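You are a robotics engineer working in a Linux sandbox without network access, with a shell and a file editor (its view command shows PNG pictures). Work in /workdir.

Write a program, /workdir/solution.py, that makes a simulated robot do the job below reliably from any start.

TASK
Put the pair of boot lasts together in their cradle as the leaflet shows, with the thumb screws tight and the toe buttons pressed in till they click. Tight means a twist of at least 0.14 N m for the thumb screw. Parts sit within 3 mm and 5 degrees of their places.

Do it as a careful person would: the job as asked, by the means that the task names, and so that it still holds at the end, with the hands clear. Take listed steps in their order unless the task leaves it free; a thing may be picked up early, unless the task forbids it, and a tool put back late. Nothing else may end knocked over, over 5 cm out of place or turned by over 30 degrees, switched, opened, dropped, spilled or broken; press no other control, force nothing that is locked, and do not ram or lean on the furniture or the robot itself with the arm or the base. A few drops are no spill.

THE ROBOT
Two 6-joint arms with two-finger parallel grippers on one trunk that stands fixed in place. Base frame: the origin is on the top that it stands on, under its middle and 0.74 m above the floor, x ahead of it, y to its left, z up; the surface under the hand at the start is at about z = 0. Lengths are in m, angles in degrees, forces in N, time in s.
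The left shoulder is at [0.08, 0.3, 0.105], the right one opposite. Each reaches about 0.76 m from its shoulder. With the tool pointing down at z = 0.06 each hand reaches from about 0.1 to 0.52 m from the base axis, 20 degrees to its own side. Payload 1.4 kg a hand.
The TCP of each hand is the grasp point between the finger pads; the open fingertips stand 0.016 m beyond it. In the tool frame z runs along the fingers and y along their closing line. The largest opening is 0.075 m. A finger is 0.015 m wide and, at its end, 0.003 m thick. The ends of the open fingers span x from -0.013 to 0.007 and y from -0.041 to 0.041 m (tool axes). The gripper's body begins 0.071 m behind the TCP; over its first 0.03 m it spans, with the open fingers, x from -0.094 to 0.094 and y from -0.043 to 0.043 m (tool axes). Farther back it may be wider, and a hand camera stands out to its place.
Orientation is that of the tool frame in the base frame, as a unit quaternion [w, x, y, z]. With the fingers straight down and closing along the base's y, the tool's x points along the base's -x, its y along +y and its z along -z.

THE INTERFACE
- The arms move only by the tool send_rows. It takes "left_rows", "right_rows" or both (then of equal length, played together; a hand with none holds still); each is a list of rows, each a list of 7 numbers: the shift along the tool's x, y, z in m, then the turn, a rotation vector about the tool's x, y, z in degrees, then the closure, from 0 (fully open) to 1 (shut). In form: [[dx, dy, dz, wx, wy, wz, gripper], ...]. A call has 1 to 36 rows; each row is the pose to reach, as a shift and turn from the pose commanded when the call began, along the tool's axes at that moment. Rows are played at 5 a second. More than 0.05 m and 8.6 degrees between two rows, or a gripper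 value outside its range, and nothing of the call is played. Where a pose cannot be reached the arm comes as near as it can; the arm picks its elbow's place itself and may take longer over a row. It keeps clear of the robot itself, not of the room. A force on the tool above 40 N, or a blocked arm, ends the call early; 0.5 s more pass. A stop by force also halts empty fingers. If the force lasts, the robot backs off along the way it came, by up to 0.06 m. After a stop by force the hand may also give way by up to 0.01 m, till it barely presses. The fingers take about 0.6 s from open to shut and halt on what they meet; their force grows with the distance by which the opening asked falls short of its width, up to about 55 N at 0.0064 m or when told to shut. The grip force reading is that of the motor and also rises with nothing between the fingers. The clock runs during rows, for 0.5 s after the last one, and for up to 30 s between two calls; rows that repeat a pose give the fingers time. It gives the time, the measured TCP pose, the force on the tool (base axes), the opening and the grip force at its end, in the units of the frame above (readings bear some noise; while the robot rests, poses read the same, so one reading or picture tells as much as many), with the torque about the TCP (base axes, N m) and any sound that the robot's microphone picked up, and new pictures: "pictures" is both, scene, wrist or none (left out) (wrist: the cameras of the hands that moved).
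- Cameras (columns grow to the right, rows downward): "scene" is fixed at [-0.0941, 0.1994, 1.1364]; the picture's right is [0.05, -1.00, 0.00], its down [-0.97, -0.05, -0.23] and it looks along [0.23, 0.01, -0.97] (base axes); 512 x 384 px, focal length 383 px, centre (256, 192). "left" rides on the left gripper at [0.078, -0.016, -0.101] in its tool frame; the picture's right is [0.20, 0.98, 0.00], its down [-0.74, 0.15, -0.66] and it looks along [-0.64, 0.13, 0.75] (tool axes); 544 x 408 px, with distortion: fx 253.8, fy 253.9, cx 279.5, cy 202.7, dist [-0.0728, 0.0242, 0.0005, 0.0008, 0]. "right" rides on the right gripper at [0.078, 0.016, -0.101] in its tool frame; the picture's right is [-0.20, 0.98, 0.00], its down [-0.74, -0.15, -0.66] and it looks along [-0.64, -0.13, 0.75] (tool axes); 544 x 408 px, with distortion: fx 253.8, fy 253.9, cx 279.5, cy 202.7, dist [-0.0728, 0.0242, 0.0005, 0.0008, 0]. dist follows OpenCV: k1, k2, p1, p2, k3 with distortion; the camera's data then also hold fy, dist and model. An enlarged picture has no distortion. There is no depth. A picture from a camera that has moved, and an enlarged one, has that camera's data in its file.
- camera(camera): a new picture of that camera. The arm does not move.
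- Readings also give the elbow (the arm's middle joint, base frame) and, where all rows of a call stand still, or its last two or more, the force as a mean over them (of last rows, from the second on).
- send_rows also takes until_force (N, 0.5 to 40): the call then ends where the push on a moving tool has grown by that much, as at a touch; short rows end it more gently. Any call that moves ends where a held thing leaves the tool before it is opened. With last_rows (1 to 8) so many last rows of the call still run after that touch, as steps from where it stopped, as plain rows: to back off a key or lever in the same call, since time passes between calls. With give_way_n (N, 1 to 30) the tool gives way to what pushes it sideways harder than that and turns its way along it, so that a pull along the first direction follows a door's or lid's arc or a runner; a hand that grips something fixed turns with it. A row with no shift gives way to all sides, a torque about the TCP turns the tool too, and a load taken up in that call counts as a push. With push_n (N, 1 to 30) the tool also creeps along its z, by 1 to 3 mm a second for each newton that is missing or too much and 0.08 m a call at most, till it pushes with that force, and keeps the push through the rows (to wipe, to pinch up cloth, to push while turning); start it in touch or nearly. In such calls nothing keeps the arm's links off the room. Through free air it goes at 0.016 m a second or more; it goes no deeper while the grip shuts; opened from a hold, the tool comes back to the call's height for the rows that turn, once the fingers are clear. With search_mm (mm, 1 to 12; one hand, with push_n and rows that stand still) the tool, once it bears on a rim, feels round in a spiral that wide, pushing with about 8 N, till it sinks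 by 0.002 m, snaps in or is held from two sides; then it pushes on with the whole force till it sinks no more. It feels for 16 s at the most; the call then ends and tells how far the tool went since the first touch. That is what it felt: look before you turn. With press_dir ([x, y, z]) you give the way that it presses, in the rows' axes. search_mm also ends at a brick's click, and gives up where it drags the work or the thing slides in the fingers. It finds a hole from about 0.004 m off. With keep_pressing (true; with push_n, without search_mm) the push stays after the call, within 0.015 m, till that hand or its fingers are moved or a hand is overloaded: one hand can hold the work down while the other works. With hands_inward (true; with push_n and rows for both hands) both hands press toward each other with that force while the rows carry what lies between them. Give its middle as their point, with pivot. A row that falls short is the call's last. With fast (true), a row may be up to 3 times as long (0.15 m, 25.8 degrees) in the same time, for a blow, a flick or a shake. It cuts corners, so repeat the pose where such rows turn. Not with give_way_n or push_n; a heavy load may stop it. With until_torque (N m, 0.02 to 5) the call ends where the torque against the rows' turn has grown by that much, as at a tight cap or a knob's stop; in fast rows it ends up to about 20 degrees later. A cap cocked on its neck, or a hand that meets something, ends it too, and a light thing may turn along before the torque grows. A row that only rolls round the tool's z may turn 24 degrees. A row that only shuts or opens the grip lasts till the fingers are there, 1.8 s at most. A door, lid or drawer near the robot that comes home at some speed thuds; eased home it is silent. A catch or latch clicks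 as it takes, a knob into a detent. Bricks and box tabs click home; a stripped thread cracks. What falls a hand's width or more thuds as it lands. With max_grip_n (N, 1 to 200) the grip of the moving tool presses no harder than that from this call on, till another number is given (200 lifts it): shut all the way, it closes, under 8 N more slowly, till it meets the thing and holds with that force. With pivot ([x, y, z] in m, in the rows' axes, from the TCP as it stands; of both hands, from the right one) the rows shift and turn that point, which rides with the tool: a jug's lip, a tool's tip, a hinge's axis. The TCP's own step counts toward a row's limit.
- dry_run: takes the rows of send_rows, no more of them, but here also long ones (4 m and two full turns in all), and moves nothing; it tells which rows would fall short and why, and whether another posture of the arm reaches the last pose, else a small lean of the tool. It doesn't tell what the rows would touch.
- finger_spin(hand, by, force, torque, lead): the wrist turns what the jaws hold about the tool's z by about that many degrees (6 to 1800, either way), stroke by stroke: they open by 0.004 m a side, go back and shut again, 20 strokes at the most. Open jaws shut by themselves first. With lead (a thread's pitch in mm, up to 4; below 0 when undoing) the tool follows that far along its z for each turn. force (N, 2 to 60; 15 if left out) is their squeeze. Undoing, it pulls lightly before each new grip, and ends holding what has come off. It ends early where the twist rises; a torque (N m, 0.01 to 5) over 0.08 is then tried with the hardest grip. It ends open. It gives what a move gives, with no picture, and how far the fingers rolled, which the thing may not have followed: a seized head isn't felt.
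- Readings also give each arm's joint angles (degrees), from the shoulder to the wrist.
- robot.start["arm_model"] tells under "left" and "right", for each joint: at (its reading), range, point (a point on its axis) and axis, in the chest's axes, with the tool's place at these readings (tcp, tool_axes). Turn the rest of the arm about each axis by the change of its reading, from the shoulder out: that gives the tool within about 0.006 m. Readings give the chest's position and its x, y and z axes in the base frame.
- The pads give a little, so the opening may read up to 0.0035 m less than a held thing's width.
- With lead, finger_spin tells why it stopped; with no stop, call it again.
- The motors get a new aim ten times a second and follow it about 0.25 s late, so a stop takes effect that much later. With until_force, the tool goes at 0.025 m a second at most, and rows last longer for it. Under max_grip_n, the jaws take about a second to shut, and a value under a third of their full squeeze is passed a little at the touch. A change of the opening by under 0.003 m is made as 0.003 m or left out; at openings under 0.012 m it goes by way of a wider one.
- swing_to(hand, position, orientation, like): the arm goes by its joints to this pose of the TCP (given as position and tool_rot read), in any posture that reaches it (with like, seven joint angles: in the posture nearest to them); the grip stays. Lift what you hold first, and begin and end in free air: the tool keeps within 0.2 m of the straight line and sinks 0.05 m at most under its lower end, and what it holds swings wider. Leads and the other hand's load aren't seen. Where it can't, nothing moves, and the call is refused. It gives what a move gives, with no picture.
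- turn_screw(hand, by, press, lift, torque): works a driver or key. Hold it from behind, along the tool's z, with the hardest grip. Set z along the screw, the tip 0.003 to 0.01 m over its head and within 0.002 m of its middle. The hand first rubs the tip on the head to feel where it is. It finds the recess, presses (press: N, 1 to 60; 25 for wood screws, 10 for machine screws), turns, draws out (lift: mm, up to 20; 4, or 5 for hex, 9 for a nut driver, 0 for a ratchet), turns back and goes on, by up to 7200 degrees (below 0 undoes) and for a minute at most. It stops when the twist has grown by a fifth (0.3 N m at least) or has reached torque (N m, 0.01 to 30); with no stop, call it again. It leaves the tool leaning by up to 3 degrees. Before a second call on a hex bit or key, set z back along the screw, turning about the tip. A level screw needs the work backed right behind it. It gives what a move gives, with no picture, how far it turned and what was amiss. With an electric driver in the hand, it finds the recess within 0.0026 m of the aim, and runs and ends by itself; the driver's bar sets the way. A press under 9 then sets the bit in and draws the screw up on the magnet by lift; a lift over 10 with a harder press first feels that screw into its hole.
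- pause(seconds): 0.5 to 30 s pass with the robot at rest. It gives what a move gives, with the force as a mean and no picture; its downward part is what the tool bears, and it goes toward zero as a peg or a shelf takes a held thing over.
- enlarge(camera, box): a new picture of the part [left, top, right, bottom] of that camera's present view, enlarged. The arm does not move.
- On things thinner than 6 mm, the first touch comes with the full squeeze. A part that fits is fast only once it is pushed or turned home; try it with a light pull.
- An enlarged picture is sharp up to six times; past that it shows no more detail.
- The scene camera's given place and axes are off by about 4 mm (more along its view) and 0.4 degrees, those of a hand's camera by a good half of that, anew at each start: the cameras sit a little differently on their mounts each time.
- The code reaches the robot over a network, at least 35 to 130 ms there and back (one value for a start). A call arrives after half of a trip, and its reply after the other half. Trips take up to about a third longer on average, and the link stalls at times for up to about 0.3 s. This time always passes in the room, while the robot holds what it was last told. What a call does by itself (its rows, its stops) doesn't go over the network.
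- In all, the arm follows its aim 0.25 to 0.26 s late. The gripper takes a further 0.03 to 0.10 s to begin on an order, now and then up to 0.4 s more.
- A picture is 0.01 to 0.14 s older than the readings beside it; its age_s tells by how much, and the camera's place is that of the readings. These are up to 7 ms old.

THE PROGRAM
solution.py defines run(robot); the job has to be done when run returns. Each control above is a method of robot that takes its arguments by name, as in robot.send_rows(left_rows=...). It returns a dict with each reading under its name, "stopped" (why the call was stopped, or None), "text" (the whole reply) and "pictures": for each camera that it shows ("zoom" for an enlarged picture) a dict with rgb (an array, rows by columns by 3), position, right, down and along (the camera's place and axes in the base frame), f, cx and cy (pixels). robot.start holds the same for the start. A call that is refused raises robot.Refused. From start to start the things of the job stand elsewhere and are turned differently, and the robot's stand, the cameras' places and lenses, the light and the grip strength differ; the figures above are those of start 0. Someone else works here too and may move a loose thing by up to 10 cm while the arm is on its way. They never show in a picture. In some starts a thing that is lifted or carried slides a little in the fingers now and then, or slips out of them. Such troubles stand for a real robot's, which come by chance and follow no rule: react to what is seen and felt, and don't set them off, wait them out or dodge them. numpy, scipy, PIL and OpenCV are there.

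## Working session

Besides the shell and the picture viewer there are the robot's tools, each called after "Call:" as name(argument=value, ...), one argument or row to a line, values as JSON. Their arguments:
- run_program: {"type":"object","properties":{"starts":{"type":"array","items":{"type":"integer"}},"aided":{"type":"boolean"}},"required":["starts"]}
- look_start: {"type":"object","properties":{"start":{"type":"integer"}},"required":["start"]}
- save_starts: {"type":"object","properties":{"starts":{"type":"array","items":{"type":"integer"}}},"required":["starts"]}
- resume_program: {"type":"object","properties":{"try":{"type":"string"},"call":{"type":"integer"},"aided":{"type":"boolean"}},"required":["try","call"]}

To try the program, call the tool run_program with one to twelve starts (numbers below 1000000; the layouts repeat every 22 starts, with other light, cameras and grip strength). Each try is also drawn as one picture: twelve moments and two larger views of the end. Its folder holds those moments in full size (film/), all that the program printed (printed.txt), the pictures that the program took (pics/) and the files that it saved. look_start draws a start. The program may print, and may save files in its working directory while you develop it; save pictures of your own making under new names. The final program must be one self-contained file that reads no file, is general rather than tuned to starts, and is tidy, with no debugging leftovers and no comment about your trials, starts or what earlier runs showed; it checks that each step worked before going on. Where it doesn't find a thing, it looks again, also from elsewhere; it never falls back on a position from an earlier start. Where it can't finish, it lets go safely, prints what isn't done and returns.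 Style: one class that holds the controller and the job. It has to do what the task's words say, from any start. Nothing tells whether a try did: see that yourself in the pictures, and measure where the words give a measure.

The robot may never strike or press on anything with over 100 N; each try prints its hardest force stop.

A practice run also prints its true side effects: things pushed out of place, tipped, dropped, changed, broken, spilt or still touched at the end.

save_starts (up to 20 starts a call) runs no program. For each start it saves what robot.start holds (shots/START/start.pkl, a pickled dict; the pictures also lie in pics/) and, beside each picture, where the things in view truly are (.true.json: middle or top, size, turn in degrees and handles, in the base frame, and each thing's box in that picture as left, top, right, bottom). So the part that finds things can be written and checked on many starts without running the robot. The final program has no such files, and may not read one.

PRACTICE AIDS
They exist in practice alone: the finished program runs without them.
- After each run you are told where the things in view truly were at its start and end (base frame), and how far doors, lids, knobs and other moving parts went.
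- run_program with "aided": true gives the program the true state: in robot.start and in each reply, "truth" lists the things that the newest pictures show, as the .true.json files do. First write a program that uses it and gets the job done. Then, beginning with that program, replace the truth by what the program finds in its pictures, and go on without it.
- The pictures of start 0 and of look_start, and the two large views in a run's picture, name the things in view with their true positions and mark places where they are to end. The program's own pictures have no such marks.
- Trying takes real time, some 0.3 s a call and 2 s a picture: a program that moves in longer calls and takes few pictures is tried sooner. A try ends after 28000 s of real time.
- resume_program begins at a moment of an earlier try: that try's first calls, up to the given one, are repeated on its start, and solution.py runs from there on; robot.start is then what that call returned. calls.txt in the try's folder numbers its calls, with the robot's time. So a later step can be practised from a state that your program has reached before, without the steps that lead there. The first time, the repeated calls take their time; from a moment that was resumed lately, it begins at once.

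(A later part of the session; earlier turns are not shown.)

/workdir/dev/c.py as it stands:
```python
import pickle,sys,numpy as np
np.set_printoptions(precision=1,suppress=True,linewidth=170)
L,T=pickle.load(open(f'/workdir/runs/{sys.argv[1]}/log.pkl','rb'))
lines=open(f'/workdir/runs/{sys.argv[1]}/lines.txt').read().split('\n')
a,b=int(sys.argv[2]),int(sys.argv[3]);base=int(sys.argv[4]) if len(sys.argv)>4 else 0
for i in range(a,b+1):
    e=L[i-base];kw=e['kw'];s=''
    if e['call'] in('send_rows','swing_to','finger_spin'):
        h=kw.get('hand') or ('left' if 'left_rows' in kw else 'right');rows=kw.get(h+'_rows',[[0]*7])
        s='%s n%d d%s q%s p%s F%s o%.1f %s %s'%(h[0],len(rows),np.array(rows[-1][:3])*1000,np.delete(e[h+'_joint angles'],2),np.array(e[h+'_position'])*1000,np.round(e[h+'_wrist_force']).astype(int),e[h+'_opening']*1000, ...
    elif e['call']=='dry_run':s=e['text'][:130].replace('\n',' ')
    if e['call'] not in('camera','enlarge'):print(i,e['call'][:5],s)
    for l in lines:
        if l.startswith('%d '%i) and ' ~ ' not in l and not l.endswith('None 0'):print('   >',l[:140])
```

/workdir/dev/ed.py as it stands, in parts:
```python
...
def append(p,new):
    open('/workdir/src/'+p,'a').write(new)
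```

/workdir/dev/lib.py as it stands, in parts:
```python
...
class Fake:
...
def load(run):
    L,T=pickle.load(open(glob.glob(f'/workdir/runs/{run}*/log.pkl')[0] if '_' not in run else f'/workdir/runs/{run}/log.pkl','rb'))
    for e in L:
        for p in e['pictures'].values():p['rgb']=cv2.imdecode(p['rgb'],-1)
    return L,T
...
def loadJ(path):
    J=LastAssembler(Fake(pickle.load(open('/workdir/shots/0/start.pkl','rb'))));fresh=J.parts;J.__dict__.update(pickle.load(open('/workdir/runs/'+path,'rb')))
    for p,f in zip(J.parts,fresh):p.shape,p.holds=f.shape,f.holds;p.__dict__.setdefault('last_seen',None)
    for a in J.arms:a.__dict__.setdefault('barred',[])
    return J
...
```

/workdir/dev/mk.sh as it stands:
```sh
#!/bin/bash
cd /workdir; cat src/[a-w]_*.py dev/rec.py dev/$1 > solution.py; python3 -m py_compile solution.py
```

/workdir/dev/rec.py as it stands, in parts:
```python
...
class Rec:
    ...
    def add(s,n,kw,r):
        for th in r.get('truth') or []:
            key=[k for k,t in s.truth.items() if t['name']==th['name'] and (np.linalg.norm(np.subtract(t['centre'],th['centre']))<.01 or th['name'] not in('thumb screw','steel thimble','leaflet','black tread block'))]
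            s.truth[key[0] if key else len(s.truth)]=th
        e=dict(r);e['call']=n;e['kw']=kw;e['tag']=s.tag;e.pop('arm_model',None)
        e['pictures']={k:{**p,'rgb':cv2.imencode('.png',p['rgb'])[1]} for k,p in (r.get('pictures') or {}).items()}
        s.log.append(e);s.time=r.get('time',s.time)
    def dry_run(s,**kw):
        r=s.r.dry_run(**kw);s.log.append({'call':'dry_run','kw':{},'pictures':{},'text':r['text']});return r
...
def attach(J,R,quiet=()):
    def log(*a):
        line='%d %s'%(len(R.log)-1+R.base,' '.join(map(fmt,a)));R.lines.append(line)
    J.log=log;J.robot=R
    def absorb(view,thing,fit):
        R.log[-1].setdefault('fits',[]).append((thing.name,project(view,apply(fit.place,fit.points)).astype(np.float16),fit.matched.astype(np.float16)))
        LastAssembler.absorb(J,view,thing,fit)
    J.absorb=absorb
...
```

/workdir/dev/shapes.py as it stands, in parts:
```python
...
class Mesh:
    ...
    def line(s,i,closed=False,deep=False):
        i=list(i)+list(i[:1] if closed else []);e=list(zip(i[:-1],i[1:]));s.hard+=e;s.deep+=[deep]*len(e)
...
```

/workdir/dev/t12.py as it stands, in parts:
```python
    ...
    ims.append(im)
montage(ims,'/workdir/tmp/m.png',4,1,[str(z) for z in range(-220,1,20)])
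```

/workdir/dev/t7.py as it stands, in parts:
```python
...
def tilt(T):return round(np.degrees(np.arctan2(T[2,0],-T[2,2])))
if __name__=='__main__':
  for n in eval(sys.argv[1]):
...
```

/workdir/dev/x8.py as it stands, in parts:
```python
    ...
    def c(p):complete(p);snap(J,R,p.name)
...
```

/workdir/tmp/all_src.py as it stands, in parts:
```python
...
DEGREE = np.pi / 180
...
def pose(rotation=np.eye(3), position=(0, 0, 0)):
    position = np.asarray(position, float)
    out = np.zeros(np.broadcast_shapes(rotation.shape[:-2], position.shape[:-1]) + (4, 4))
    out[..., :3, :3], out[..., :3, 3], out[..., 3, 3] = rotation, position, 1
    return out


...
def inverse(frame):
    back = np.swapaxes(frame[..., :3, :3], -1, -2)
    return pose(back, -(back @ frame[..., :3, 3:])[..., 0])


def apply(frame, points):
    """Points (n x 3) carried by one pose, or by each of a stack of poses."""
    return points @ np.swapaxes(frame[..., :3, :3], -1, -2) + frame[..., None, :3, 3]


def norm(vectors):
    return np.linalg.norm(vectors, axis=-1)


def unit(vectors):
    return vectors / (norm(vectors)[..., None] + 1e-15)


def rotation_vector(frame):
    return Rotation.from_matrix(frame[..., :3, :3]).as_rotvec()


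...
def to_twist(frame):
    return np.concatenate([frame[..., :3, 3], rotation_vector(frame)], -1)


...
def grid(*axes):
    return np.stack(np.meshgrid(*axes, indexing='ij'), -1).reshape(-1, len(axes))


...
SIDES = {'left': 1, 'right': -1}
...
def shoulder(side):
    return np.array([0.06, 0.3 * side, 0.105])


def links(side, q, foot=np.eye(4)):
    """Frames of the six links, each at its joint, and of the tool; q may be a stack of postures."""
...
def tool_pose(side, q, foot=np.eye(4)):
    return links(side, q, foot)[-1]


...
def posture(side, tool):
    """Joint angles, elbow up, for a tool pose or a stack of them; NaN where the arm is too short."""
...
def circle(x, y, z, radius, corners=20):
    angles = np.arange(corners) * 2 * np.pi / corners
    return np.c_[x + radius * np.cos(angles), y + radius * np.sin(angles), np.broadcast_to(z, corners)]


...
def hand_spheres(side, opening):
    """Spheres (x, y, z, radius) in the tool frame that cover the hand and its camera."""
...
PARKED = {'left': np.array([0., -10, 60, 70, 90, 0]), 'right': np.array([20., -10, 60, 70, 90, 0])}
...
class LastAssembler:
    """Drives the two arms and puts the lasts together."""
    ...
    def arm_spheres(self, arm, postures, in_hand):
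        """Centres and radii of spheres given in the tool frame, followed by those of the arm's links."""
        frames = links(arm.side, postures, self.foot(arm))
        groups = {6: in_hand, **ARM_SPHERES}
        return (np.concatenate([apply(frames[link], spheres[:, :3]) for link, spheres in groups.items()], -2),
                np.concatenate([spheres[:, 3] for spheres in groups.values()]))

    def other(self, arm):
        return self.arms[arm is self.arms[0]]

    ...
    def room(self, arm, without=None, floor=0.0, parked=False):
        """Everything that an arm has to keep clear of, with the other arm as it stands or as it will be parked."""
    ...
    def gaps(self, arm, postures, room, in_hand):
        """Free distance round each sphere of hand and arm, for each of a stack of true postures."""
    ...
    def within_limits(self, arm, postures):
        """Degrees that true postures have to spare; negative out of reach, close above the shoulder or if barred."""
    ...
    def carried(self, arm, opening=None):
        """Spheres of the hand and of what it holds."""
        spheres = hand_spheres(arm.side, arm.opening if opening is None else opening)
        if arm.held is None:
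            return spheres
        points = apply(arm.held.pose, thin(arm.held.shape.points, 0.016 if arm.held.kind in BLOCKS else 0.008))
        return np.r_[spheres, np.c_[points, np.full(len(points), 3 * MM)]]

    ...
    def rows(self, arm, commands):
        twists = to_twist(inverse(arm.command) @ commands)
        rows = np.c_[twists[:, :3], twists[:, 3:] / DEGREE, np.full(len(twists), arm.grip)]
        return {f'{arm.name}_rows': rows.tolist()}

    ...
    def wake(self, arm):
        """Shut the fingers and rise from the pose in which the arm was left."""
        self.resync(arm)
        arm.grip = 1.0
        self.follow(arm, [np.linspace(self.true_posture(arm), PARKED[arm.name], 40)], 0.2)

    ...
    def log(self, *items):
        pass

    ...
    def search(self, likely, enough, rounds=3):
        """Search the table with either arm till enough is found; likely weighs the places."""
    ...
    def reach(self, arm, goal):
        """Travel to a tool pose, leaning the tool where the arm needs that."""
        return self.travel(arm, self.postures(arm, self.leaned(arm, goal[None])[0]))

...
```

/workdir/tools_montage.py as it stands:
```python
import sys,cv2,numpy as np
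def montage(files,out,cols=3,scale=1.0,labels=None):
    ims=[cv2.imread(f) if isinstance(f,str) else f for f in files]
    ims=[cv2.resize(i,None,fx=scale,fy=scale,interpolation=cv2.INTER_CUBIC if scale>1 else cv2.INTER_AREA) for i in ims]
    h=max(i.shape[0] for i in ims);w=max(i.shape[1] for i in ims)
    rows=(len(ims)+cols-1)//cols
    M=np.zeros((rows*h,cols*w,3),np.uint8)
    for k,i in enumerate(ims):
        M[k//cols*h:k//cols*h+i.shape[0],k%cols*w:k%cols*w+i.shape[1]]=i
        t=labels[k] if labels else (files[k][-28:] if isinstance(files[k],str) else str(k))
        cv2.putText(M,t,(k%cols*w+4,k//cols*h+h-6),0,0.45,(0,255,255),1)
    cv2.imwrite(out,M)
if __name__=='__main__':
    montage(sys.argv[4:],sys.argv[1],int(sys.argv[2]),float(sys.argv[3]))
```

```bash
cd /workdir/dev; export OMP_NUM_THREADS=1 OPENBLAS_NUM_THREADS=1; cat > tr.py <<'E'
"tr.py run from to regex : truth changes"
import pickle,sys,re
L,T=pickle.load(open(f'/workdir/runs/{sys.argv[1]}/log.pkl','rb'))
base=int(sys.argv[5]) if len(sys.argv)>5 else 0
seen=set()
for i in range(int(sys.argv[2]),min(int(sys.argv[3])+1,len(L)+base)):
    out=[]
    for t in L[i-base].get('truth') or []:
        k=(t['name'],tuple(t['centre']),t.get('tilt'),t['yaw'])
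        if re.search(sys.argv[4],t['name']) and k not in seen:seen.add(k);out.append('%s %s y%d t%d'%(''.join(w[0] for w in t['name'].split()),[round(c*1000) for c in t['centre']],t['yaw'],t.get('tilt',0)))
    if out:print(i,L[i-base]['call'][:6],'; '.join(out))
E
python3 tr.py 025_start0 438 460 'left (heel|fore|inst)|screw'; python3 c.py 025_start0 446 458 | cut -c1-170; python3 tr.py 025_start0 530 550 'right (heel|fore|inst)|screw';python3 c.py 025_start0 538 548 | cut -c1-170; python3 - <<'E'
import pickle
L,T=pickle.load(open('/workdir/runs/025_start0/log.pkl','rb'))
print([ (i,L[i]['time']) for i in range(449,456)])
print([l for l in L[454]['text'].split('\n') if not l.startswith(('right','chest'))])
E
```

```text
438 enlarg lf [277, 222, 36] y180 t0; lhp [402, 218, 54] y-180 t0; lib [340, 220, 79] y-180 t0; ts [369, 222, 87] y-123 t0; ts [240, 660, 8] y4 t81
450 finger lf [277, 222, 36] y-180 t0; lhp [401, 219, 54] y-180 t0; lib [340, 221, 79] y-179 t0; ts [369, 223, 86] y-61 t0
451 finger lf [278, 223, 36] y-180 t0; lhp [402, 219, 54] y-180 t0; lib [341, 221, 79] y-179 t0; ts [369, 223, 85] y-56 t0
452 finger lf [278, 223, 36] y180 t0; lhp [403, 218, 54] y180 t0; lib [341, 221, 79] y180 t0; ts [370, 223, 83] y147 t0
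453 finger lf [277, 223, 36] y-180 t0; lhp [401, 219, 54] y180 t0; ts [368, 223, 82] y-149 t0
454 finger lf [277, 223, 36] y180 t0; lhp [401, 217, 54] y179 t0; lib [340, 221, 79] y179 t0; ts [369, 222, 82] y-151 t0
447 send_ l n6 d[ 1.4  1.7 18.3] q[11.9 22.9 77.5 82.7 90.3 13.9] p[369.8 224.4 125.2] F[-2  0  0] o30.3  
448 send_ l n2 d[-1.  -1.5  0.3] q[11.8 23.4 76.9 82.9 89.7 13.6] p[371.2 223.3 125.1] F[0 0 0] o30.3  
449 send_ l n2 d[ 1.3  1.5 -0.4] q[11.9 23.1 77.6 82.5 90.2 14.1] p[370.5 223.9 123.8] F[1 0 1] o30.3  
450 finge l n1 d[0 0 0] q[  20.6    8.4   97.7   76.7   89.9 -109. ] p[367.5 228.6 114.8] F[0 0 0] o75.0  
   > 450 spin 301 4 None [376.9 220.7 117.5]
451 finge l n1 d[0 0 0] q[  20.6    7.8   98.1   76.8   90.7 -114. ] p[369.  228.7 116.5] F[ 1 -1  0] o75.0  
   > 451 spin 362 4 None [378.3 220.9 119.4]
452 finge l n1 d[0 0 0] q[ 21.1  12.1  92.9  77.8  90.  -88.3] p[368.9 227.8 117.8] F[0 0 0] o75.0  
   > 452 spin 520 4 None [378.5 220.1 119.4]
453 finge l n1 d[0 0 0] q[ 21.4  11.1  94.4  76.9  90.5 -89.5] p[367.4 228.  116.7] F[0 0 2] o75.0  
   > 453 spin 319 4 None [376.7 220.5 118.5]
454 finge l n1 d[0 0 0] q[15.6 21.3 84.8 76.3 89.9 -9.8] p[364.8 222.3 102.3] F[0 0 0] o74.8 the twist at the wrist rose to the torque asked for 
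   > 454 spin 182 4 the twist at the wrist rose to the torque asked for [373.7 215.3 102.0]
455 finge l n1 d[0 0 0] q[14.9 21.1 85.1 76.5 89.5 -6.7] p[362.8 223.5 102.8] F[0 0 1] o67.5 the twist at the wrist rose to the torque asked for 
   > 455 spin 0 2 the twist at the wrist rose to the torque asked for [371.5 216.5 102.0]
456 swing l n1 d[0 0 0] q[14.9 21.1 85.1 76.5 89.5 -6.6] p[362.4 223.6 102.6] F[ 0 -1  0] o67.5  
457 send_ l n5 d[  0.7   0.2 -24.5] q[15.  16.1 85.5 76.  89.8 -6.5] p[362.2 223.1 126.3] F[0 0 0] o67.5  
530 enlarg rf [277, 338, 36] y180 t0; rhp [402, 343, 54] y-179 t0; rib [341, 340, 79] y-180 t0; ts [372, 293, 89] y-156 t47; ts [369, 339, 87] y149 t0
540 finger rf [278, 339, 36] y-180 t0; rhp [403, 343, 54] y180 t0; rib [341, 341, 79] y180 t0; ts [372, 222, 86] y-149 t3; ts [370, 339, 85] y-140 t0
541 finger rf [278, 339, 36] y180 t0; rhp [403, 342, 54] y179 t0; rib [341, 340, 79] y179 t0; ts [370, 338, 84] y-114 t0
542 finger rhp [403, 342, 54] y180 t0; ts [370, 338, 83] y63 t0
543 finger rhp [402, 343, 54] y-180 t0; ts [370, 339, 82] y131 t0
544 finger rib [342, 341, 79] y179 t0; ts [370, 339, 82] y118 t0
545 finger rhp [402, 343, 54] y180 t0; rib [341, 340, 79] y180 t0; ts [369, 339, 82] y119 t0
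546 finger rf [277, 338, 36] y179 t0; rhp [401, 341, 54] y180 t0; rib [340, 339, 79] y180 t0; ts [369, 337, 82] y119 t0
539 send_ l n6 d[ 4.2 -2.2 17.5] q[-8.3 21.4 79.4 82.2 90.2 13.3] p[370.8 335.7 126.1] F[-1  0  0] o30.3  
540 finge l n1 d[0 0 0] q[  1.2  10.3  94.8  79.2  90.1 -94. ] p[364.9 338.2 119. ] F[0 0 1] o74.6  
   > 540 spin 660 5 None [377.2 334.1 120.8]
541 finge l n1 d[0 0 0] q[   0.1    9.    96.3   79.3   90.  -109.4] p[368.8 341.2 118.1] F[ 1 -1  0] o75.0  
   > 541 spin 320 5 None [380.9 335.9 120.6]
542 finge l n1 d[0 0 0] q[  -0.2    8.2   96.9   80.2   90.2 -113.1] p[364.9 342.  119.6] F[-2  0  0] o75.0  
   > 542 spin 183 3 None [377.0 337.1 122.0]
543 finge l n1 d[0 0 0] q[ -0.8  16.1  87.6  80.6  88.8 -64.5] p[367.9 340.5 119.8] F[0 1 0] o75.0 the twist at the wrist rose to the torque asked for 
   > 543 spin 299 4 the twist at the wrist rose to the torque asked for [380.0 336.3 120.6]
544 finge l n1 d[0 0 0] q[ -1.   13.8  90.1  80.7  88.2 -87.5] p[373.3 344.1 120.2] F[ 0  0 -1] o74.8  
   > 544 spin 210 4 None [385.6 339.6 121.6]
545 finge l n1 d[0 0 0] q[-16.3  12.5  92.2  79.7  89.9  87.6] p[369.4 344.1 119.5] F[0 0 0] o74.6 the twist at the wrist rose to the torque asked for 
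   > 545 spin 35 2 the twist at the wrist rose to the torque asked for [379.5 342.5 120.8]
546 finge l n1 d[0 0 0] q[-16.3  13.   91.7  79.2  89.8  81.2] p[368.6 344.4 118.9] F[ 1 -1  0] o52.9 the twist at the wrist rose to the torque asked for 
   > 546 spin 38 2 the twist at the wrist rose to the torque asked for [378.8 342.7 120.4]
547 swing l n1 d[0 0 0] q[-16.3  13.   91.7  79.2  89.8  81.4] p[368.8 344.3 118.9] F[1 0 0] o52.9  
548 send_ l n5 d[ -0.7  -1.2 -27.4] q[-16.8   8.7  91.2  78.6  88.7  80.9] p[371.  344.4 143.7] F[2 1 0] o52.9  
[(449, 593.9), (450, 659.4), (451, 743.2), (452, 820.7), (453, 918.7), (454, 1009.2), (455, 1022.0)]
['time: 1009.2', 'left_position: [0.3648, 0.2223, 0.1023]', 'left_tool_rot: [-0.021, 0.22, 0.975, 0.0]', 'left_wrist_force: [0.5, 0.0, 0.0]', 'left_mean force: [0.67, 0.27, 0.5]', 'left_wrist_torque: [-0.01, -0.04, 0.03]', 'left_opening: 0.0748', 'left_grip_force: 0.0', 'left_joint angles: [15.6, 21.3, 0.0, 84.8, 76.3, 89.9, -9.8]', 'left_elbow: [0.172, 0.2691, 0.3512]', 'fingers rolled: 182.0', 'strokes: 4', 'stopped: the twist at the wrist rose to the torque asked for']
```

```bash
cd /workdir/dev; export OMP_NUM_THREADS=1 OPENBLAS_NUM_THREADS=1; cat > e.py <<'E'
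import pickle,glob,numpy as np,re
G=[]
for f in sorted(glob.glob('/workdir/runs/*/log.pkl')):
    try:L,T=pickle.load(open(f,'rb'))
    except Exception as x:continue
    run=f.split('/')[-2];picks=0;held={'left':None,'right':None};out=[]
    for i,e in enumerate(L):
        if e['call']=='send_rows':
            h='left' if 'left_rows' in e['kw'] else 'right';rows=e['kw'][h+'_rows'];g=rows[-1][6]
            if 'left the tool' in (e['stopped'] or '') and held[h]:out.append('slip@%d after %.1fs w%.0f z%.0f'%(i,e['time']-held[h][0],held[h][1]*1000,e[h+'_position'][2]*1000))
            if g>.99 and e[h+'_opening']>.003:
                if not held[h]:held[h]=(e['time'],e[h+'_opening']);picks+=1
            else:held[h]=None
            m=re.search(r'(\w+) hand out of reach.*would meet the (robot.s body|other arm)',e['text'])
            if m:G.append((run,i,m[1],np.delete(e[m[1]+'_joint angles'],2),e[m[1]+'_opening'],m[2],np.delete(e[('right' if m[1]=='left' else 'left')+'_joint angles'],2)))
    if picks:print(run,picks,out)
pickle.dump(G,open('/workdir/tmp/guard.pkl','wb'));print(len(G))
E
python3 e.py; sed -n 215,262p ../src/b_shapes.py; cat x7.py
```

```text
014_start11 4 ['slip@44 after 4.5s w19 z142', 'slip@337 after 6.6s w25 z167']
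014_start6 3 []
015_start6 3 []
016_start6 2 []
017_start6 2 []
020_start6 8 []
021_start1 3 []
021_start17 6 []
021_start2 6 []
021_start9 8 []
022_start1 2 []
022_start18 3 []
022_start2 3 []
022_start3 5 []
023_start1 2 []
023_start18 1 []
023_start2 4 []
023_start3 6 []
025_start0 27 []
025_start2 9 []
025_start5 12 []
025_start6 10 ['slip@164 after 5.2s w25 z80', 'slip@479 after 1.9s w4 z70']
84
def gripper_triangles(opening):
    """The fingers and the gripper's body in the tool frame, as far as they block the hand's camera."""
    half = opening / MM / 2
    finger = np.array([rectangle(back, front, half - 0.5, half + thickness, z) for z, back, front, thickness in (
        (17, -5, 8, 4), (-14, -40, 9, 14), (-45, -80, 10, 24), (-71, -92, 10, 29))])
    body = np.array([rectangle(-92, 18, -half - 38, half + 38, z) for z in (-70, -100)])
    return np.concatenate([triangles_of(rings * MM) for rings in (finger, finger * [1, -1, 1], body)])


def hand_spheres(side, opening):
    """Spheres (x, y, z, radius) in the tool frame that cover the hand and its camera."""
    half = opening / MM / 2
    rows = ((14, 2, (-2, 1.5, 5)), (9, 3, (4, -2, -8)), (2, 4, (3, -6, -15)), (-8, 6, (1, -12, -24)),
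            (-20, 8, (-1, -18, -36)), (-34, 11, (-4, -28, -52)), (-48, 10, (-80,)), (-58, 14, (-7, -40, -76)))
    fingers = [(x, sign * (half + radius), z, radius) for z, radius, xs in rows for x in xs for sign in (1, -1)]
    body = [(x, y, -86, 22) for x in (-12, -44, -74) for y in (-25, 25)]
    return np.array(fingers + body + [(-44, 0, -120, 37), (85, -16 * side, -108, 21), (40, -8 * side, -115, 14)]) * MM


def leeway(spheres):
    """The gap that the hand's spheres need: the farther from the fingertips, the less sure their place."""
    return 0.5 * MM + 0.035 * norm(spheres[:, :3] - [0, 0, 0.012])


# Spheres that stand for the blocks where they may hide something.
BULK = {'heel': np.array([(-30, 0, 30, 38), (-10, 0, 70, 36), (35, 0, 25, 38)]) * MM,
        'fore': np.array([(-25, 0, 18, 44), (25, 0, 8, 42)]) * MM, 'instep': np.array([(-8, 0, 14, 38)]) * MM}

# Spheres that cover the upper arm, the forearm and the wrist, by link.
ARM_SPHERES = {1: np.array([(0, 0, z, 44) for z in (140, 200, 264)]) * MM,
               2: np.array([(x, 0, 60, radius) for x, radius in ((45, 45), (115, 33), (180, 33), (245, 42))]) * MM,
               3: np.array([(0, 0, -74, 40), (52, 0, -65, 36)]) * MM}


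def sphere_points(spheres):
    directions = unit(grid(*[np.linspace(-1, 1, 6)] * 3))
    return thin((spheres[:, None, :3] + spheres[:, None, 3:] * directions).reshape(-1, 3), 8 * MM)


def stand_points():
    """The feet of the two arms and the camera post between them."""
    spheres = [(-0.27 * z, 0, z, 0.03) for z in np.arange(0.1, 0.7, 0.025)]
    spheres += [(0, 0, z, 0.047) for z in (0, 0.025, 0.05, 0.07)]
    spheres += [(0.06, 0.3 * side, z, 0.04) for side in (1, -1) for z in (0, 0.025, 0.05, 0.08, 0.105)]
    plates = [grid(np.linspace(0.024, 0.096, 13), side * np.linspace(0.2, 0.4, 34), [0.003]) for side in (1, -1)]
    return np.concatenate([sphere_points(np.array(spheres))] + plates)
def go(R):
    J=LastAssembler(R);attach(J,R);out=[]
    for a in J.arms:J.wake(a)
    rng=np.random.default_rng(int(abs(R.start['left_position'][0])*1e4))
    for a in J.arms:
        q=rng.uniform([-140,-45,20,5,20,-115],[165,85,172,86,160,115],(60000,6));q=q[J.within_limits(a,q)>2]
        T=tool_pose(a.side,q);q=q[(T[:,2,3]>0)&(T[:,2,3]<.3)&(T[:,2,2]<0)]
        room=J.room(a);room.floor=-1;J.wall=2
        g=J.gaps(a,q,room,J.carried(a,.03)).min(1);q=q[(g<.012)&(g>-.03)][:330]
        for goal in q:
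            way=a.q+np.linspace(0,1,37)[1:,None]**.5*(goal-a.q)
            tw=to_twist(inverse(a.command)@tool_pose(a.side,way));rows=np.c_[tw[:,:3],tw[:,3:]/DEGREE,np.full(36,.6)].tolist()
            try:r=R.r.dry_run(**{a.name+'_rows':rows})
            except R.Refused as e:r={'text':'REFUSED '+str(e)}
            out.append((a.side,way,J.other(a).q,r['text']))
    pickle.dump(out,open('probe.pkl','wb'))
    for o in out[:4]:print(o[3][:500])
```

```bash
cd /workdir/dev; export OMP_NUM_THREADS=1 OPENBLAS_NUM_THREADS=1; cat > g1.py <<'E'
from lib import *
G=pickle.load(open('/workdir/tmp/guard.pkl','rb'));J=LastAssembler(Fake(pickle.load(open('/workdir/shots/0/start.pkl','rb'))))
tree=cKDTree(J.stand);last=None
def parts(side,q,o):
    arm=J.arms[side<0];sp=hand_spheres(side,o);c,r=J.arm_spheres(arm,q,sp)
    d,k=tree.query(c);d=d-r;i=d[:len(sp)].argmin();j=len(sp)+3+d[len(sp)+3:].argmin()
    loc=apply(inverse(links(side,q)[1]),c[:len(sp)]);z=loc[:,2].copy();loc[:,2]-=np.clip(z,0,.264);u=norm(loc)-.04-r[:len(sp)]
    return 'hand %3.0f %s@%s | link%d %3.0f | upper %3.0f %s z%.0f'%(d[i]*1e3,(sp[i,:3]*1e3).round().astype(int),(J.stand[k[i]]*1e3).round().astype(int),j-len(sp),d[j]*1e3,u.min()*1e3,(sp[u.argmin(),:3]*1e3).round().astype(int),z[u.argmin()]*1e3)
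if __name__=='__main__':
  for run,i,h,q,o,w,oq in G:
    if last is not None and norm(q-last)<4:continue
    last=q;print(run[:3],i,h[0],q.round().astype(int),'o%.0f'%(o*1e3),w[:5],parts(SIDES[h],q,o))
  P=pickle.load(open(glob.glob('/workdir/runs/024*/probe.pkl')[0],'rb'));import collections;C=collections.Counter();B=[];F=[]
  for side,way,oq,text in P:
    start=2*way[0]-way[3];T=tool_pose(side,way);rv=rotation_vector(inverse(tool_pose(side,PARKED['left' if side>0 else 'right']))@T)
    wrap=np.flatnonzero(norm(rv)>170*DEGREE);n=wrap[0] if len(wrap) else 36
    short=[int(r)-1 for r in re.findall(r'\d+',text.partition('(')[0])];first=short[0] if short else 36
    reason=re.sub(r'[\d.]+','',text.partition('(')[2].partition(':')[2].partition(';')[0])
    F+=[(side,q) for q in way[:min(n,first)]]
    if first<n:C[reason]+=1;B.append((side,way[first-1],way[first],reason,text))
    elif first<36:C['wrapped '+reason]+=1
  print(C,len(F));pickle.dump((B,F),open('/workdir/tmp/guard2.pkl','wb'))
E
python3 g1.py
```

```text
020 71 r [102 -11 122  74 115 -94] o0 robot hand  43 [-74 -25 -86]@[-25 -25 155] | link8  15 | upper 110 [-74  25 -86] z41
021 57 r [99 37 34 73 97 94] o0 other hand 111 [-12 -25 -86]@[-75  29 306] | link5  62 | upper 208 [ -44    0 -120] z464
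021 285 r [82 50 43 70 88 -8] o24 other hand  33 [-80  22 -48]@[ 83 277 128] | link3 112 | upper 139 [  85   16 -108] z313
023 191 l [106 -21 150  65 136 -63] o13 robot hand  51 [-44 -25 -86]@[ 68 262 113] | link8  63 | upper  33 [-74 -25 -86] z-41
025 541 r [91 27 87 42 97 65] o34 robot hand  50 [ 5 19 14]@[ 24 200   3] | link5  77 | upper 258 [ -44    0 -120] z259
025 548 r [100  37  72  57 119  68] o34 robot hand  42 [ 5 19 14]@[ 24 200   3] | link4  35 | upper 234 [ -44    0 -120] z324
025 560 l [ 77 -13 138  72  89 104] o34 robot hand  25 [  85  -16 -108]@[-28  29 131] | link8 102 | upper  37 [-76  31 -58] z-17
025 570 l [ 85 -11 136  73  94 112] o34 robot hand  23 [  85  -16 -108]@[-28  29 119] | link8  79 | upper  38 [-76  31 -58] z-9
025 580 l [110 -17 140  62  91 -38] o34 robot hand  24 [  5 -19  14]@[ 36 200   3] | link8  27 | upper  26 [  85  -16 -108] z34
025 592 r [ 94  21  99  29 105  67] o34 robot hand  49 [ 5 19 14]@[ 24 200   3] | link6  48 | upper 268 [ -44    0 -120] z210
025 600 r [87 30 81 49 89 62] o34 robot hand  51 [-52  28 -34]@[ 68 262 113] | link4 100 | upper 249 [ -44    0 -120] z285
025 606 r [91 26 87 43 97 65] o34 robot hand  56 [-52  28 -34]@[ 68 262 113] | link5  79 | upper 257 [ -44    0 -120] z260
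025 618 l [ 78 -14 137  74  89 105] o34 robot hand  28 [  85  -16 -108]@[-28  29 131] | link8 104 | upper  34 [-76  31 -58] z-13
025 627 l [ 85 -11 136  74  94 112] o34 robot hand  22 [  85  -16 -108]@[-28  29 119] | link8  79 | upper  39 [-76  31 -58] z-8
025 635 r [100  37  72  57 118  69] o34 robot hand  40 [ 5 19 14]@[ 24 200   3] | link4  35 | upper 233 [ -44    0 -120] z326
025 641 r [ 94  21  99  29 105  68] o34 robot hand  51 [ 5 19 14]@[ 24 200   3] | link6  50 | upper 268 [ -44    0 -120] z211
025 649 r [87 30 80 49 89 62] o34 robot hand  50 [-52  28 -34]@[ 68 262 113] | link4 100 | upper 248 [ -44    0 -120] z289
025 661 l [110 -16 140  61  91 -38] o34 robot hand  20 [  5 -19  14]@[ 36 200   3] | link8  26 | upper  25 [  85  -16 -108] z31
025 671 l [ 78 -15 138  72  89 105] o34 robot hand  27 [  85  -16 -108]@[-28  29 131] | link8 102 | upper  35 [-76  31 -58] z-17
025 680 r [91 27 87 43 97 65] o34 robot hand  49 [ 5 19 14]@[ 24 200   3] | link5  79 | upper 257 [ -44    0 -120] z259
025 687 r [100  37  72  57 118  68] o34 robot hand  42 [ 5 19 14]@[ 24 200   3] | link4  36 | upper 233 [ -44    0 -120] z327
025 698 l [ 85 -11 136  73  94 112] o34 robot hand  23 [  85  -16 -108]@[-28  29 119] | link8  79 | upper  38 [-76  31 -58] z-9
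025 708 l [110 -17 140  62  91 -38] o34 robot hand  25 [  5 -19  14]@[ 36 200   3] | link8  28 | upper  26 [  85  -16 -108] z34
025 1265 r [ 94  25  93  36 105  68] o34 robot hand  44 [ 5 19 14]@[ 24 200   3] | link5  59 | upper 262 [ -44    0 -120] z234
025 1275 r [100  36  72  57 118  68] o34 robot hand  41 [ 5 19 14]@[ 24 200   3] | link4  35 | upper 234 [ -44    0 -120] z323
025 1282 r [88 30 83 47 89 62] o34 robot hand  49 [ 5 19 14]@[ 24 200   3] | link5  97 | upper 252 [ -44    0 -120] z277
025 1295 l [ 82 -27 143  67  92 108] o34 robot hand  40 [-2 19 14]@[ 36 200   3] | link7  98 | upper  25 [-76  31 -58] z-33
025 1304 l [ 76 -19 140  71  88 103] o34 robot hand  36 [  85  -16 -108]@[-28  29 131] | link7 111 | upper  32 [-76  31 -58] z-23
025 1313 r [91 27 87 42 97 65] o34 robot hand  49 [ 5 19 14]@[ 24 200   3] | link5  77 | upper 258 [ -44    0 -120] z259
025 1322 r [ 94  25  93  37 105  68] o34 robot hand  46 [ 5 19 14]@[ 24 200   3] | link5  58 | upper 263 [ -44    0 -120] z237
025 1332 r [ 99  36  73  56 118  68] o34 robot hand  39 [ 5 19 14]@[ 24 200   3] | link4  36 | upper 235 [ -44    0 -120] z320
025 1339 r [87 30 81 48 89 62] o34 robot hand  51 [-52  28 -34]@[ 68 262 113] | link4 100 | upper 249 [ -44    0 -120] z284
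025 1351 l [ 83 -24 142  68  92 109] o34 robot hand  35 [-2 19 14]@[ 36 200   3] | link7 102 | upper  27 [-76  31 -58] z-29
025 1360 l [ 76 -19 140  71  88 103] o34 robot hand  38 [  85  -16 -108]@[-35  29 144] | link7 111 | upper  31 [-76  31 -58] z-23
025 1363 l [ 81 -42 143  73  90 110] o34 robot hand  26 [-76  31 -58]@[ 72 264 117] | link7  89 | upper   7 [-76  31 -58] z-20
025 1374 r [91 27 88 42 97 65] o34 robot hand  49 [ 5 19 14]@[ 24 200   3] | link5  77 | upper 258 [ -44    0 -120] z256
025 1384 r [ 94  24  93  37 105  68] o34 robot hand  46 [ 5 19 14]@[ 24 200   3] | link5  59 | upper 262 [ -44    0 -120] z235
025 1394 r [100  37  73  56 118  68] o34 robot hand  39 [ 5 19 14]@[ 24 200   3] | link4  36 | upper 235 [ -44    0 -120] z323
025 1401 r [88 30 83 47 89 62] o34 robot hand  50 [-52  28 -34]@[ 68 262 113] | link5  97 | upper 252 [ -44    0 -120] z279
025 1413 l [ 83 -27 143  68  92 109] o34 robot hand  38 [-2 19 14]@[ 36 200   3] | link7  98 | upper  25 [-76  31 -58] z-32
025 1422 l [ 76 -20 140  70  88 103] o34 robot hand  37 [  85  -16 -108]@[-35  29 144] | link7 111 | upper  31 [-76  31 -58] z-24
025 1428 l [ 82 -42 144  72  90 111] o34 robot hand  25 [-76  31 -58]@[ 72 264 117] | link7  87 | upper   6 [-76  31 -58] z-21
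025 1436 r [91 27 87 43 97 65] o34 robot hand  53 [ 5 19 14]@[ 24 200   3] | link5  77 | upper 257 [ -44    0 -120] z259
025 411 l [-95 -22 150  70  50  66] o13 robot hand  35 [-74  25 -86]@[ 68 338  97] | link7  69 | upper  15 [-74  25 -86] z-33
Counter({" the arm would meet the robot's body": 201, ' the arm would meet the other arm': 46, 'wrapped  joint  at its end ( is at the shoulder)': 26, "wrapped  the arm would meet the robot's body": 25, 'wrapped  joint ,  at its end ( is at the shoulder)': 1, 'wrapped  the arm is stretched': 1}) 20232
```

```bash
cd /workdir/dev; cat > x9.py <<'E'
def unwrap(rv):
    out=[np.zeros(3)]
    for r in rv:
        c=r+unit(r)*2*np.pi*np.arange(-1,2)[:,None];out.append(c[norm(c-out[-1]).argmin()])
    return np.array(out[1:])
def go(R):
    J=LastAssembler(R);attach(J,R);out=[]
    for a in J.arms:J.wake(a)
    rng=np.random.default_rng(int(abs(R.start['left_position'][0])*1e4))
    a=J.arms[0];room=J.room(a);room.floor=-1;J.wall=2
    q=rng.uniform([-140,-45,20,-20,20,-115],[165,85,172,86,160,115],(400000,6));q=q[J.within_limits(a,q)>2]
    T=tool_pose(a.side,q);p=T[:,:3,3]
    near=(p[:,0]>-.06)&(p[:,0]<.16)&(p[:,1]<.28)|(norm(p[:,:2]-shoulder(1)[:2])<.19)
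    T=T[(p[:,2]>0)&(p[:,2]<.12)&(T[:,2,2]<-.3)&near&(p[:,1]>-.3)]
    for goal in T:
        p=goal[:3,3];c=shoulder(1) if norm(p[:2]-shoulder(1)[:2])<.19 else np.array([0,p[1]*(abs(p[1])>.12),0])
        d=unit(unit((p-c)*[1,1,0])*rng.uniform(0,1)+[0,0,rng.uniform(0,1)])
        qs=posture(1,pose(position=np.outer(np.linspace(.12,-.03,26),d))@goal)
        ok=J.within_limits(a,qs)>0
        if not ok[:20].all():continue
        qs=qs[np.logical_and.accumulate(ok)]
        way=np.r_[a.q+np.linspace(0,1,11)[1:-1,None]*(qs[0]-a.q),qs]
        g=J.gaps(a,way[:10],room,J.carried(a,.03)).min()
        if g<.02:continue
        tw=to_twist(inverse(a.command)@tool_pose(a.side,way));rv=unwrap(tw[:,3:])
        if norm(rv).max()>300*DEGREE:continue
        grip=rng.choice([.6,.6,.6,1,0]);rows=np.c_[tw[:,:3],rv/DEGREE,np.full(len(way),grip)].tolist()
        try:r=R.r.dry_run(**{a.name+'_rows':rows})
        except R.Refused as e:r={'text':'REFUSED '+str(e)}
        out.append((a.side,way,J.other(a).q,r['text'],grip,norm(rv).max()/DEGREE))
        if len(out)==700:break
    pickle.dump(out,open('probe.pkl','wb'));print(len(out))
E
./mk.sh x9.py
```

```text
(no output)
```

Call:
run_program(
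  starts=[2,5],
  aided=true,
)

```text
start 2: the program ran to its end; ended at 72 s after 704 calls; force stops 0; side effects: none; picture: runs/026_start2/film.png
truly, at the start (base frame, m): left forepart middle [0.252, -0.02, 0.031], turned -177.0 degrees; left heel part middle [0.417, -0.014, 0.049], turned -177.0 degrees; left instep block middle [0.509, -0.109, 0.024], turned 177.0 degrees; steel thimble middle [0.156, 0.065, 0.021], turned 162.0 degrees; right forepart middle [0.221, 0.396, 0.031], turned 170.0 degrees; right heel part middle [0.417, 0.374, 0.049], turned 177.0 degrees; right instep block middle [0.523, 0.487, 0.024], turned -165.0 degrees; steel thimble middle [0.292, 0.124, 0.026], turned 80.0 degrees; thumb screw middle [0.106, -0.125, 0.007], turned -179.0 degrees; red toe button middle [0.25, -0.202, 0.007], turned 97.0 degrees; thumb screw middle [0.072, 0.174, 0.008], turned 28.0 degrees; blue toe button middle [0.339, 0.538, 0.007], turned -114.0 degrees; thumb nut middle [0.468, -0.318, 0.027], turned 90.0 degrees; brass size insert middle [0.385, -0.335, 0.008], turned -90.0 degrees; black tread block middle [0.386, -0.251, 0.01], turned -101.0 degrees; guide pin middle [0.468, -0.258, 0.027], turned 90.0 degrees
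truly, at the end (base frame, m): left forepart middle [0.252, -0.02, 0.031], turned -177.0 degrees; left heel part middle [0.417, -0.014, 0.049], turned -177.0 degrees; left instep block middle [0.509, -0.109, 0.024], turned 177.0 degrees; steel thimble middle [0.156, 0.065, 0.021], turned 162.0 degrees; right forepart middle [0.221, 0.396, 0.031], turned 170.0 degrees; right heel part middle [0.417, 0.374, 0.049], turned 177.0 degrees; right instep block middle [0.523, 0.487, 0.024], turned -165.0 degrees; steel thimble middle [0.292, 0.124, 0.026], turned 80.0 degrees; thumb screw middle [0.106, -0.125, 0.007], turned -179.0 degrees; red toe button middle [0.25, -0.202, 0.007], turned 97.0 degrees; blue toe button middle [0.339, 0.538, 0.007], turned -114.0 degrees; guide pin middle [0.468, -0.258, 0.027], turned 90.0 degrees; black tread block middle [0.386, -0.251, 0.01], turned -101.0 degrees; orange tread block middle [0.3, -0.25, 0.01], turned -43.0 degrees; thumb nut middle [0.468, -0.318, 0.027], turned 90.0 degrees; brass size insert middle [0.385, -0.335, 0.008], turned -90.0 degrees
700

start 5: the program ran to its end; ended at 116 s after 704 calls; force stops 0; side effects: none; picture: runs/026_start5/film.png
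truly, at the start (base frame, m): left forepart middle [0.081, 0.127, 0.031], turned -16.0 degrees; left heel part middle [0.354, 0.172, 0.049], turned -173.0 degrees; left instep block middle [0.363, -0.006, 0.024], turned -178.0 degrees; steel thimble middle [0.451, 0.024, 0.021], turned -115.0 degrees; right forepart middle [0.136, 0.527, 0.031], turned 41.0 degrees; right heel part middle [0.36, 0.506, 0.049], turned 165.0 degrees; right instep block middle [0.377, 0.649, 0.024], turned 179.0 degrees; steel thimble middle [0.249, 0.299, 0.026], turned -6.0 degrees; thumb screw middle [0.221, 0.201, 0.014], turned -52.0 degrees; red toe button middle [0.271, 0.261, 0.012], turned -97.0 degrees; thumb screw middle [0.495, 0.587, 0.008], turned -155.0 degrees; blue mould frame middle [0.368, -0.4, 0.016], turned -90.0 degrees; thumb nut middle [0.418, -0.168, 0.027], turned 90.0 degrees; brass size insert middle [0.335, -0.185, 0.008], turned -90.0 degrees; leaflet middle [0.547, -0.4, 0.133], turned -90.0 degrees; guide pin middle [0.418, -0.108, 0.027], turned 90.0 degrees
truly, at the end (base frame, m): left forepart middle [0.081, 0.127, 0.031], turned -16.0 degrees; left heel part middle [0.354, 0.172, 0.049], turned -173.0 degrees; left instep block middle [0.363, -0.006, 0.024], turned -178.0 degrees; steel thimble middle [0.451, 0.024, 0.021], turned -115.0 degrees; right forepart middle [0.136, 0.527, 0.031], turned 41.0 degrees; right heel part middle [0.36, 0.506, 0.049], turned 165.0 degrees; right instep block middle [0.377, 0.649, 0.024], turned 179.0 degrees; steel thimble middle [0.249, 0.299, 0.026], turned -6.0 degrees; thumb screw middle [0.221, 0.201, 0.014], turned -52.0 degrees; red toe button middle [0.271, 0.261, 0.012], turned -97.0 degrees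; thumb screw middle [0.495, 0.587, 0.008], turned -155.0 degrees; leaflet middle [0.547, 0.33, 0.133], turned -90.0 degrees; thumb nut middle [0.418, -0.168, 0.027], turned 90.0 degrees; leaflet middle [0.547, -0.4, 0.133], turned -90.0 degrees
700
```

```bash
cd /workdir/dev; export OMP_NUM_THREADS=1 OPENBLAS_NUM_THREADS=1; cat > g2.py <<'E'
from lib import *
import collections
C=collections.Counter();S=[]
for run in('026_start2','026_start5'):
  for side,way,oq,text,grip,rot in pickle.load(open(f'/workdir/runs/{run}/probe.pkl','rb')):
    short=[int(r)-1 for r in re.findall(r'\d+',text.partition('(')[0])] if 'REF' not in text else None
    reason=re.sub(r'[\d.]+','',text.partition('(')[2].partition(':')[2].partition(';')[0]) if short is not None else text[:60]
    C[reason,rot>180]+=1
    if short is None:continue
    first=short[0] if short else len(way)
    S+=[(q,0,grip) for q in way[max(9,first-3):first]]
    if short and 'body' in reason and first>9:S.append((way[first],1,grip))
print(C)
B,F=pickle.load(open('/workdir/tmp/guard2.pkl','rb'))
for side,a,b,reason,text in B:
    if 'body' in reason:S+=[(a,0,.6),(b,1,.6)]
S+=[(q,0,.6) for s,q in F[::12]]
pickle.dump(S,open('/workdir/tmp/guard3.pkl','wb'));print(len(S),sum(s[1] for s in S))
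q=np.array([s[0] for s in S]);y=np.array([s[1] for s in S]);T=tool_pose(1,q)
ims=[]
for name,pt in (('tcp',(0,0,0)),('body',(-.044,0,-.086)),('cam',(.08,-.016,-.105))):
  P=apply(T,np.array([pt]))[:,0]
  for ax,sel in(((1,0),P[:,2]<9),((0,2),(abs(P[:,1]-.15)<.06)|(abs(P[:,1]+.15)<.06))):
    im=np.full((420,760 if ax[0] else 400,3),255,np.uint8)
    for k in (0,1):
      for p in P[sel&(y==k)]:
        u=(int(280+p[1]*900),int(320-p[0]*900)) if ax[0] else (int(150+p[0]*1200),int(360-p[2]*1200))
        cv2.circle(im,u,1,(0,0,255) if k else (200,200,150),-1)
    cv2.putText(im,name,(5,15),0,.5,0);ims.append(im)
cv2.imwrite('/workdir/tmp/m.png',np.vstack([np.hstack(ims[i:i+2]) for i in (0,2,4)]))
E
python3 g2.py
```

```text
Counter({(" the arm would meet the robot's body", np.False_): 869, ('', np.False_): 471, (" the arm would meet the robot's body", np.True_): 31, ('', np.True_): 27, (' the arm would meet the other arm', np.False_): 2})
7188 1101
```

View /workdir/tmp/m.png

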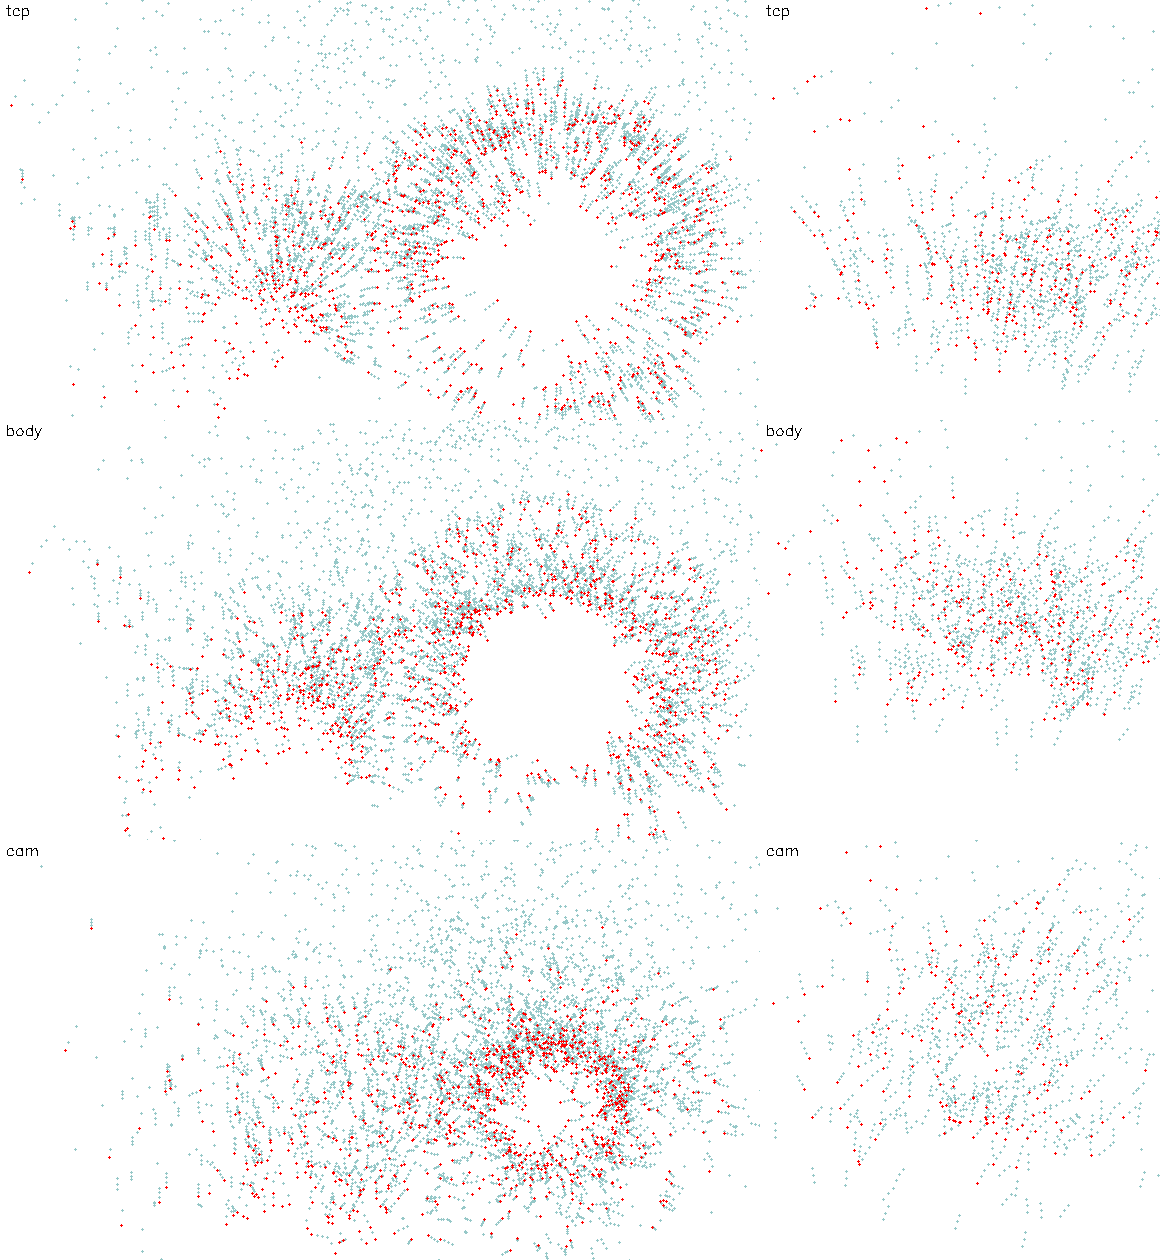

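```bash
cd /workdir/dev; export OMP_NUM_THREADS=1 OPENBLAS_NUM_THREADS=1; cat > g3.py <<'E'
from lib import *
S=pickle.load(open('/workdir/tmp/guard3.pkl','rb'))
V=grid(np.arange(-.12,.2,.005),np.arange(-.1,.48,.005),[-.01,.01,.03,.06,.09,.12,.16,.2]);D=np.full(len(V),.06)
q=np.array([s[0] for s in S if not s[1] and s[2]==.6]);T=tool_pose(1,q);sp=hand_spheres(1,.03)
for r in np.unique(sp[:,3]):
    P=apply(T,sp[sp[:,3]==r,:3]).reshape(-1,3);D=np.minimum(D,cKDTree(P).query(V,distance_upper_bound=.1)[0]-r)
D=D.reshape(64,116,8);ims=[]
for k,z in enumerate([-10,10,30,60,90,120,160,200]):
    im=cv2.applyColorMap((D[...,k].clip(0,.06)/.06*255).astype(np.uint8),cv2.COLORMAP_JET);im=cv2.resize(im[::-1,::-1],None,fx=6,fy=6,interpolation=0)
    for x in(0,.06,.1):cv2.line(im,(0,int((.2-x)*1200)),(700,int((.2-x)*1200)),(255,255,255),1)
    for y in(0,.1,.2,.3,.4):cv2.line(im,(int((.48-y)*1200),0),(int((.48-y)*1200),400),(255,255,255),1)
    cv2.putText(im,'z%d'%z,(5,20),0,.7,(255,255,255),2);ims.append(im)
cv2.imwrite('/workdir/tmp/m.png',cv2.resize(np.vstack([np.hstack(ims[i:i+2]) for i in (0,2,4,6)]),None,fx=.8,fy=.8))
E
python3 g3.py
```

```text
(no output)
```

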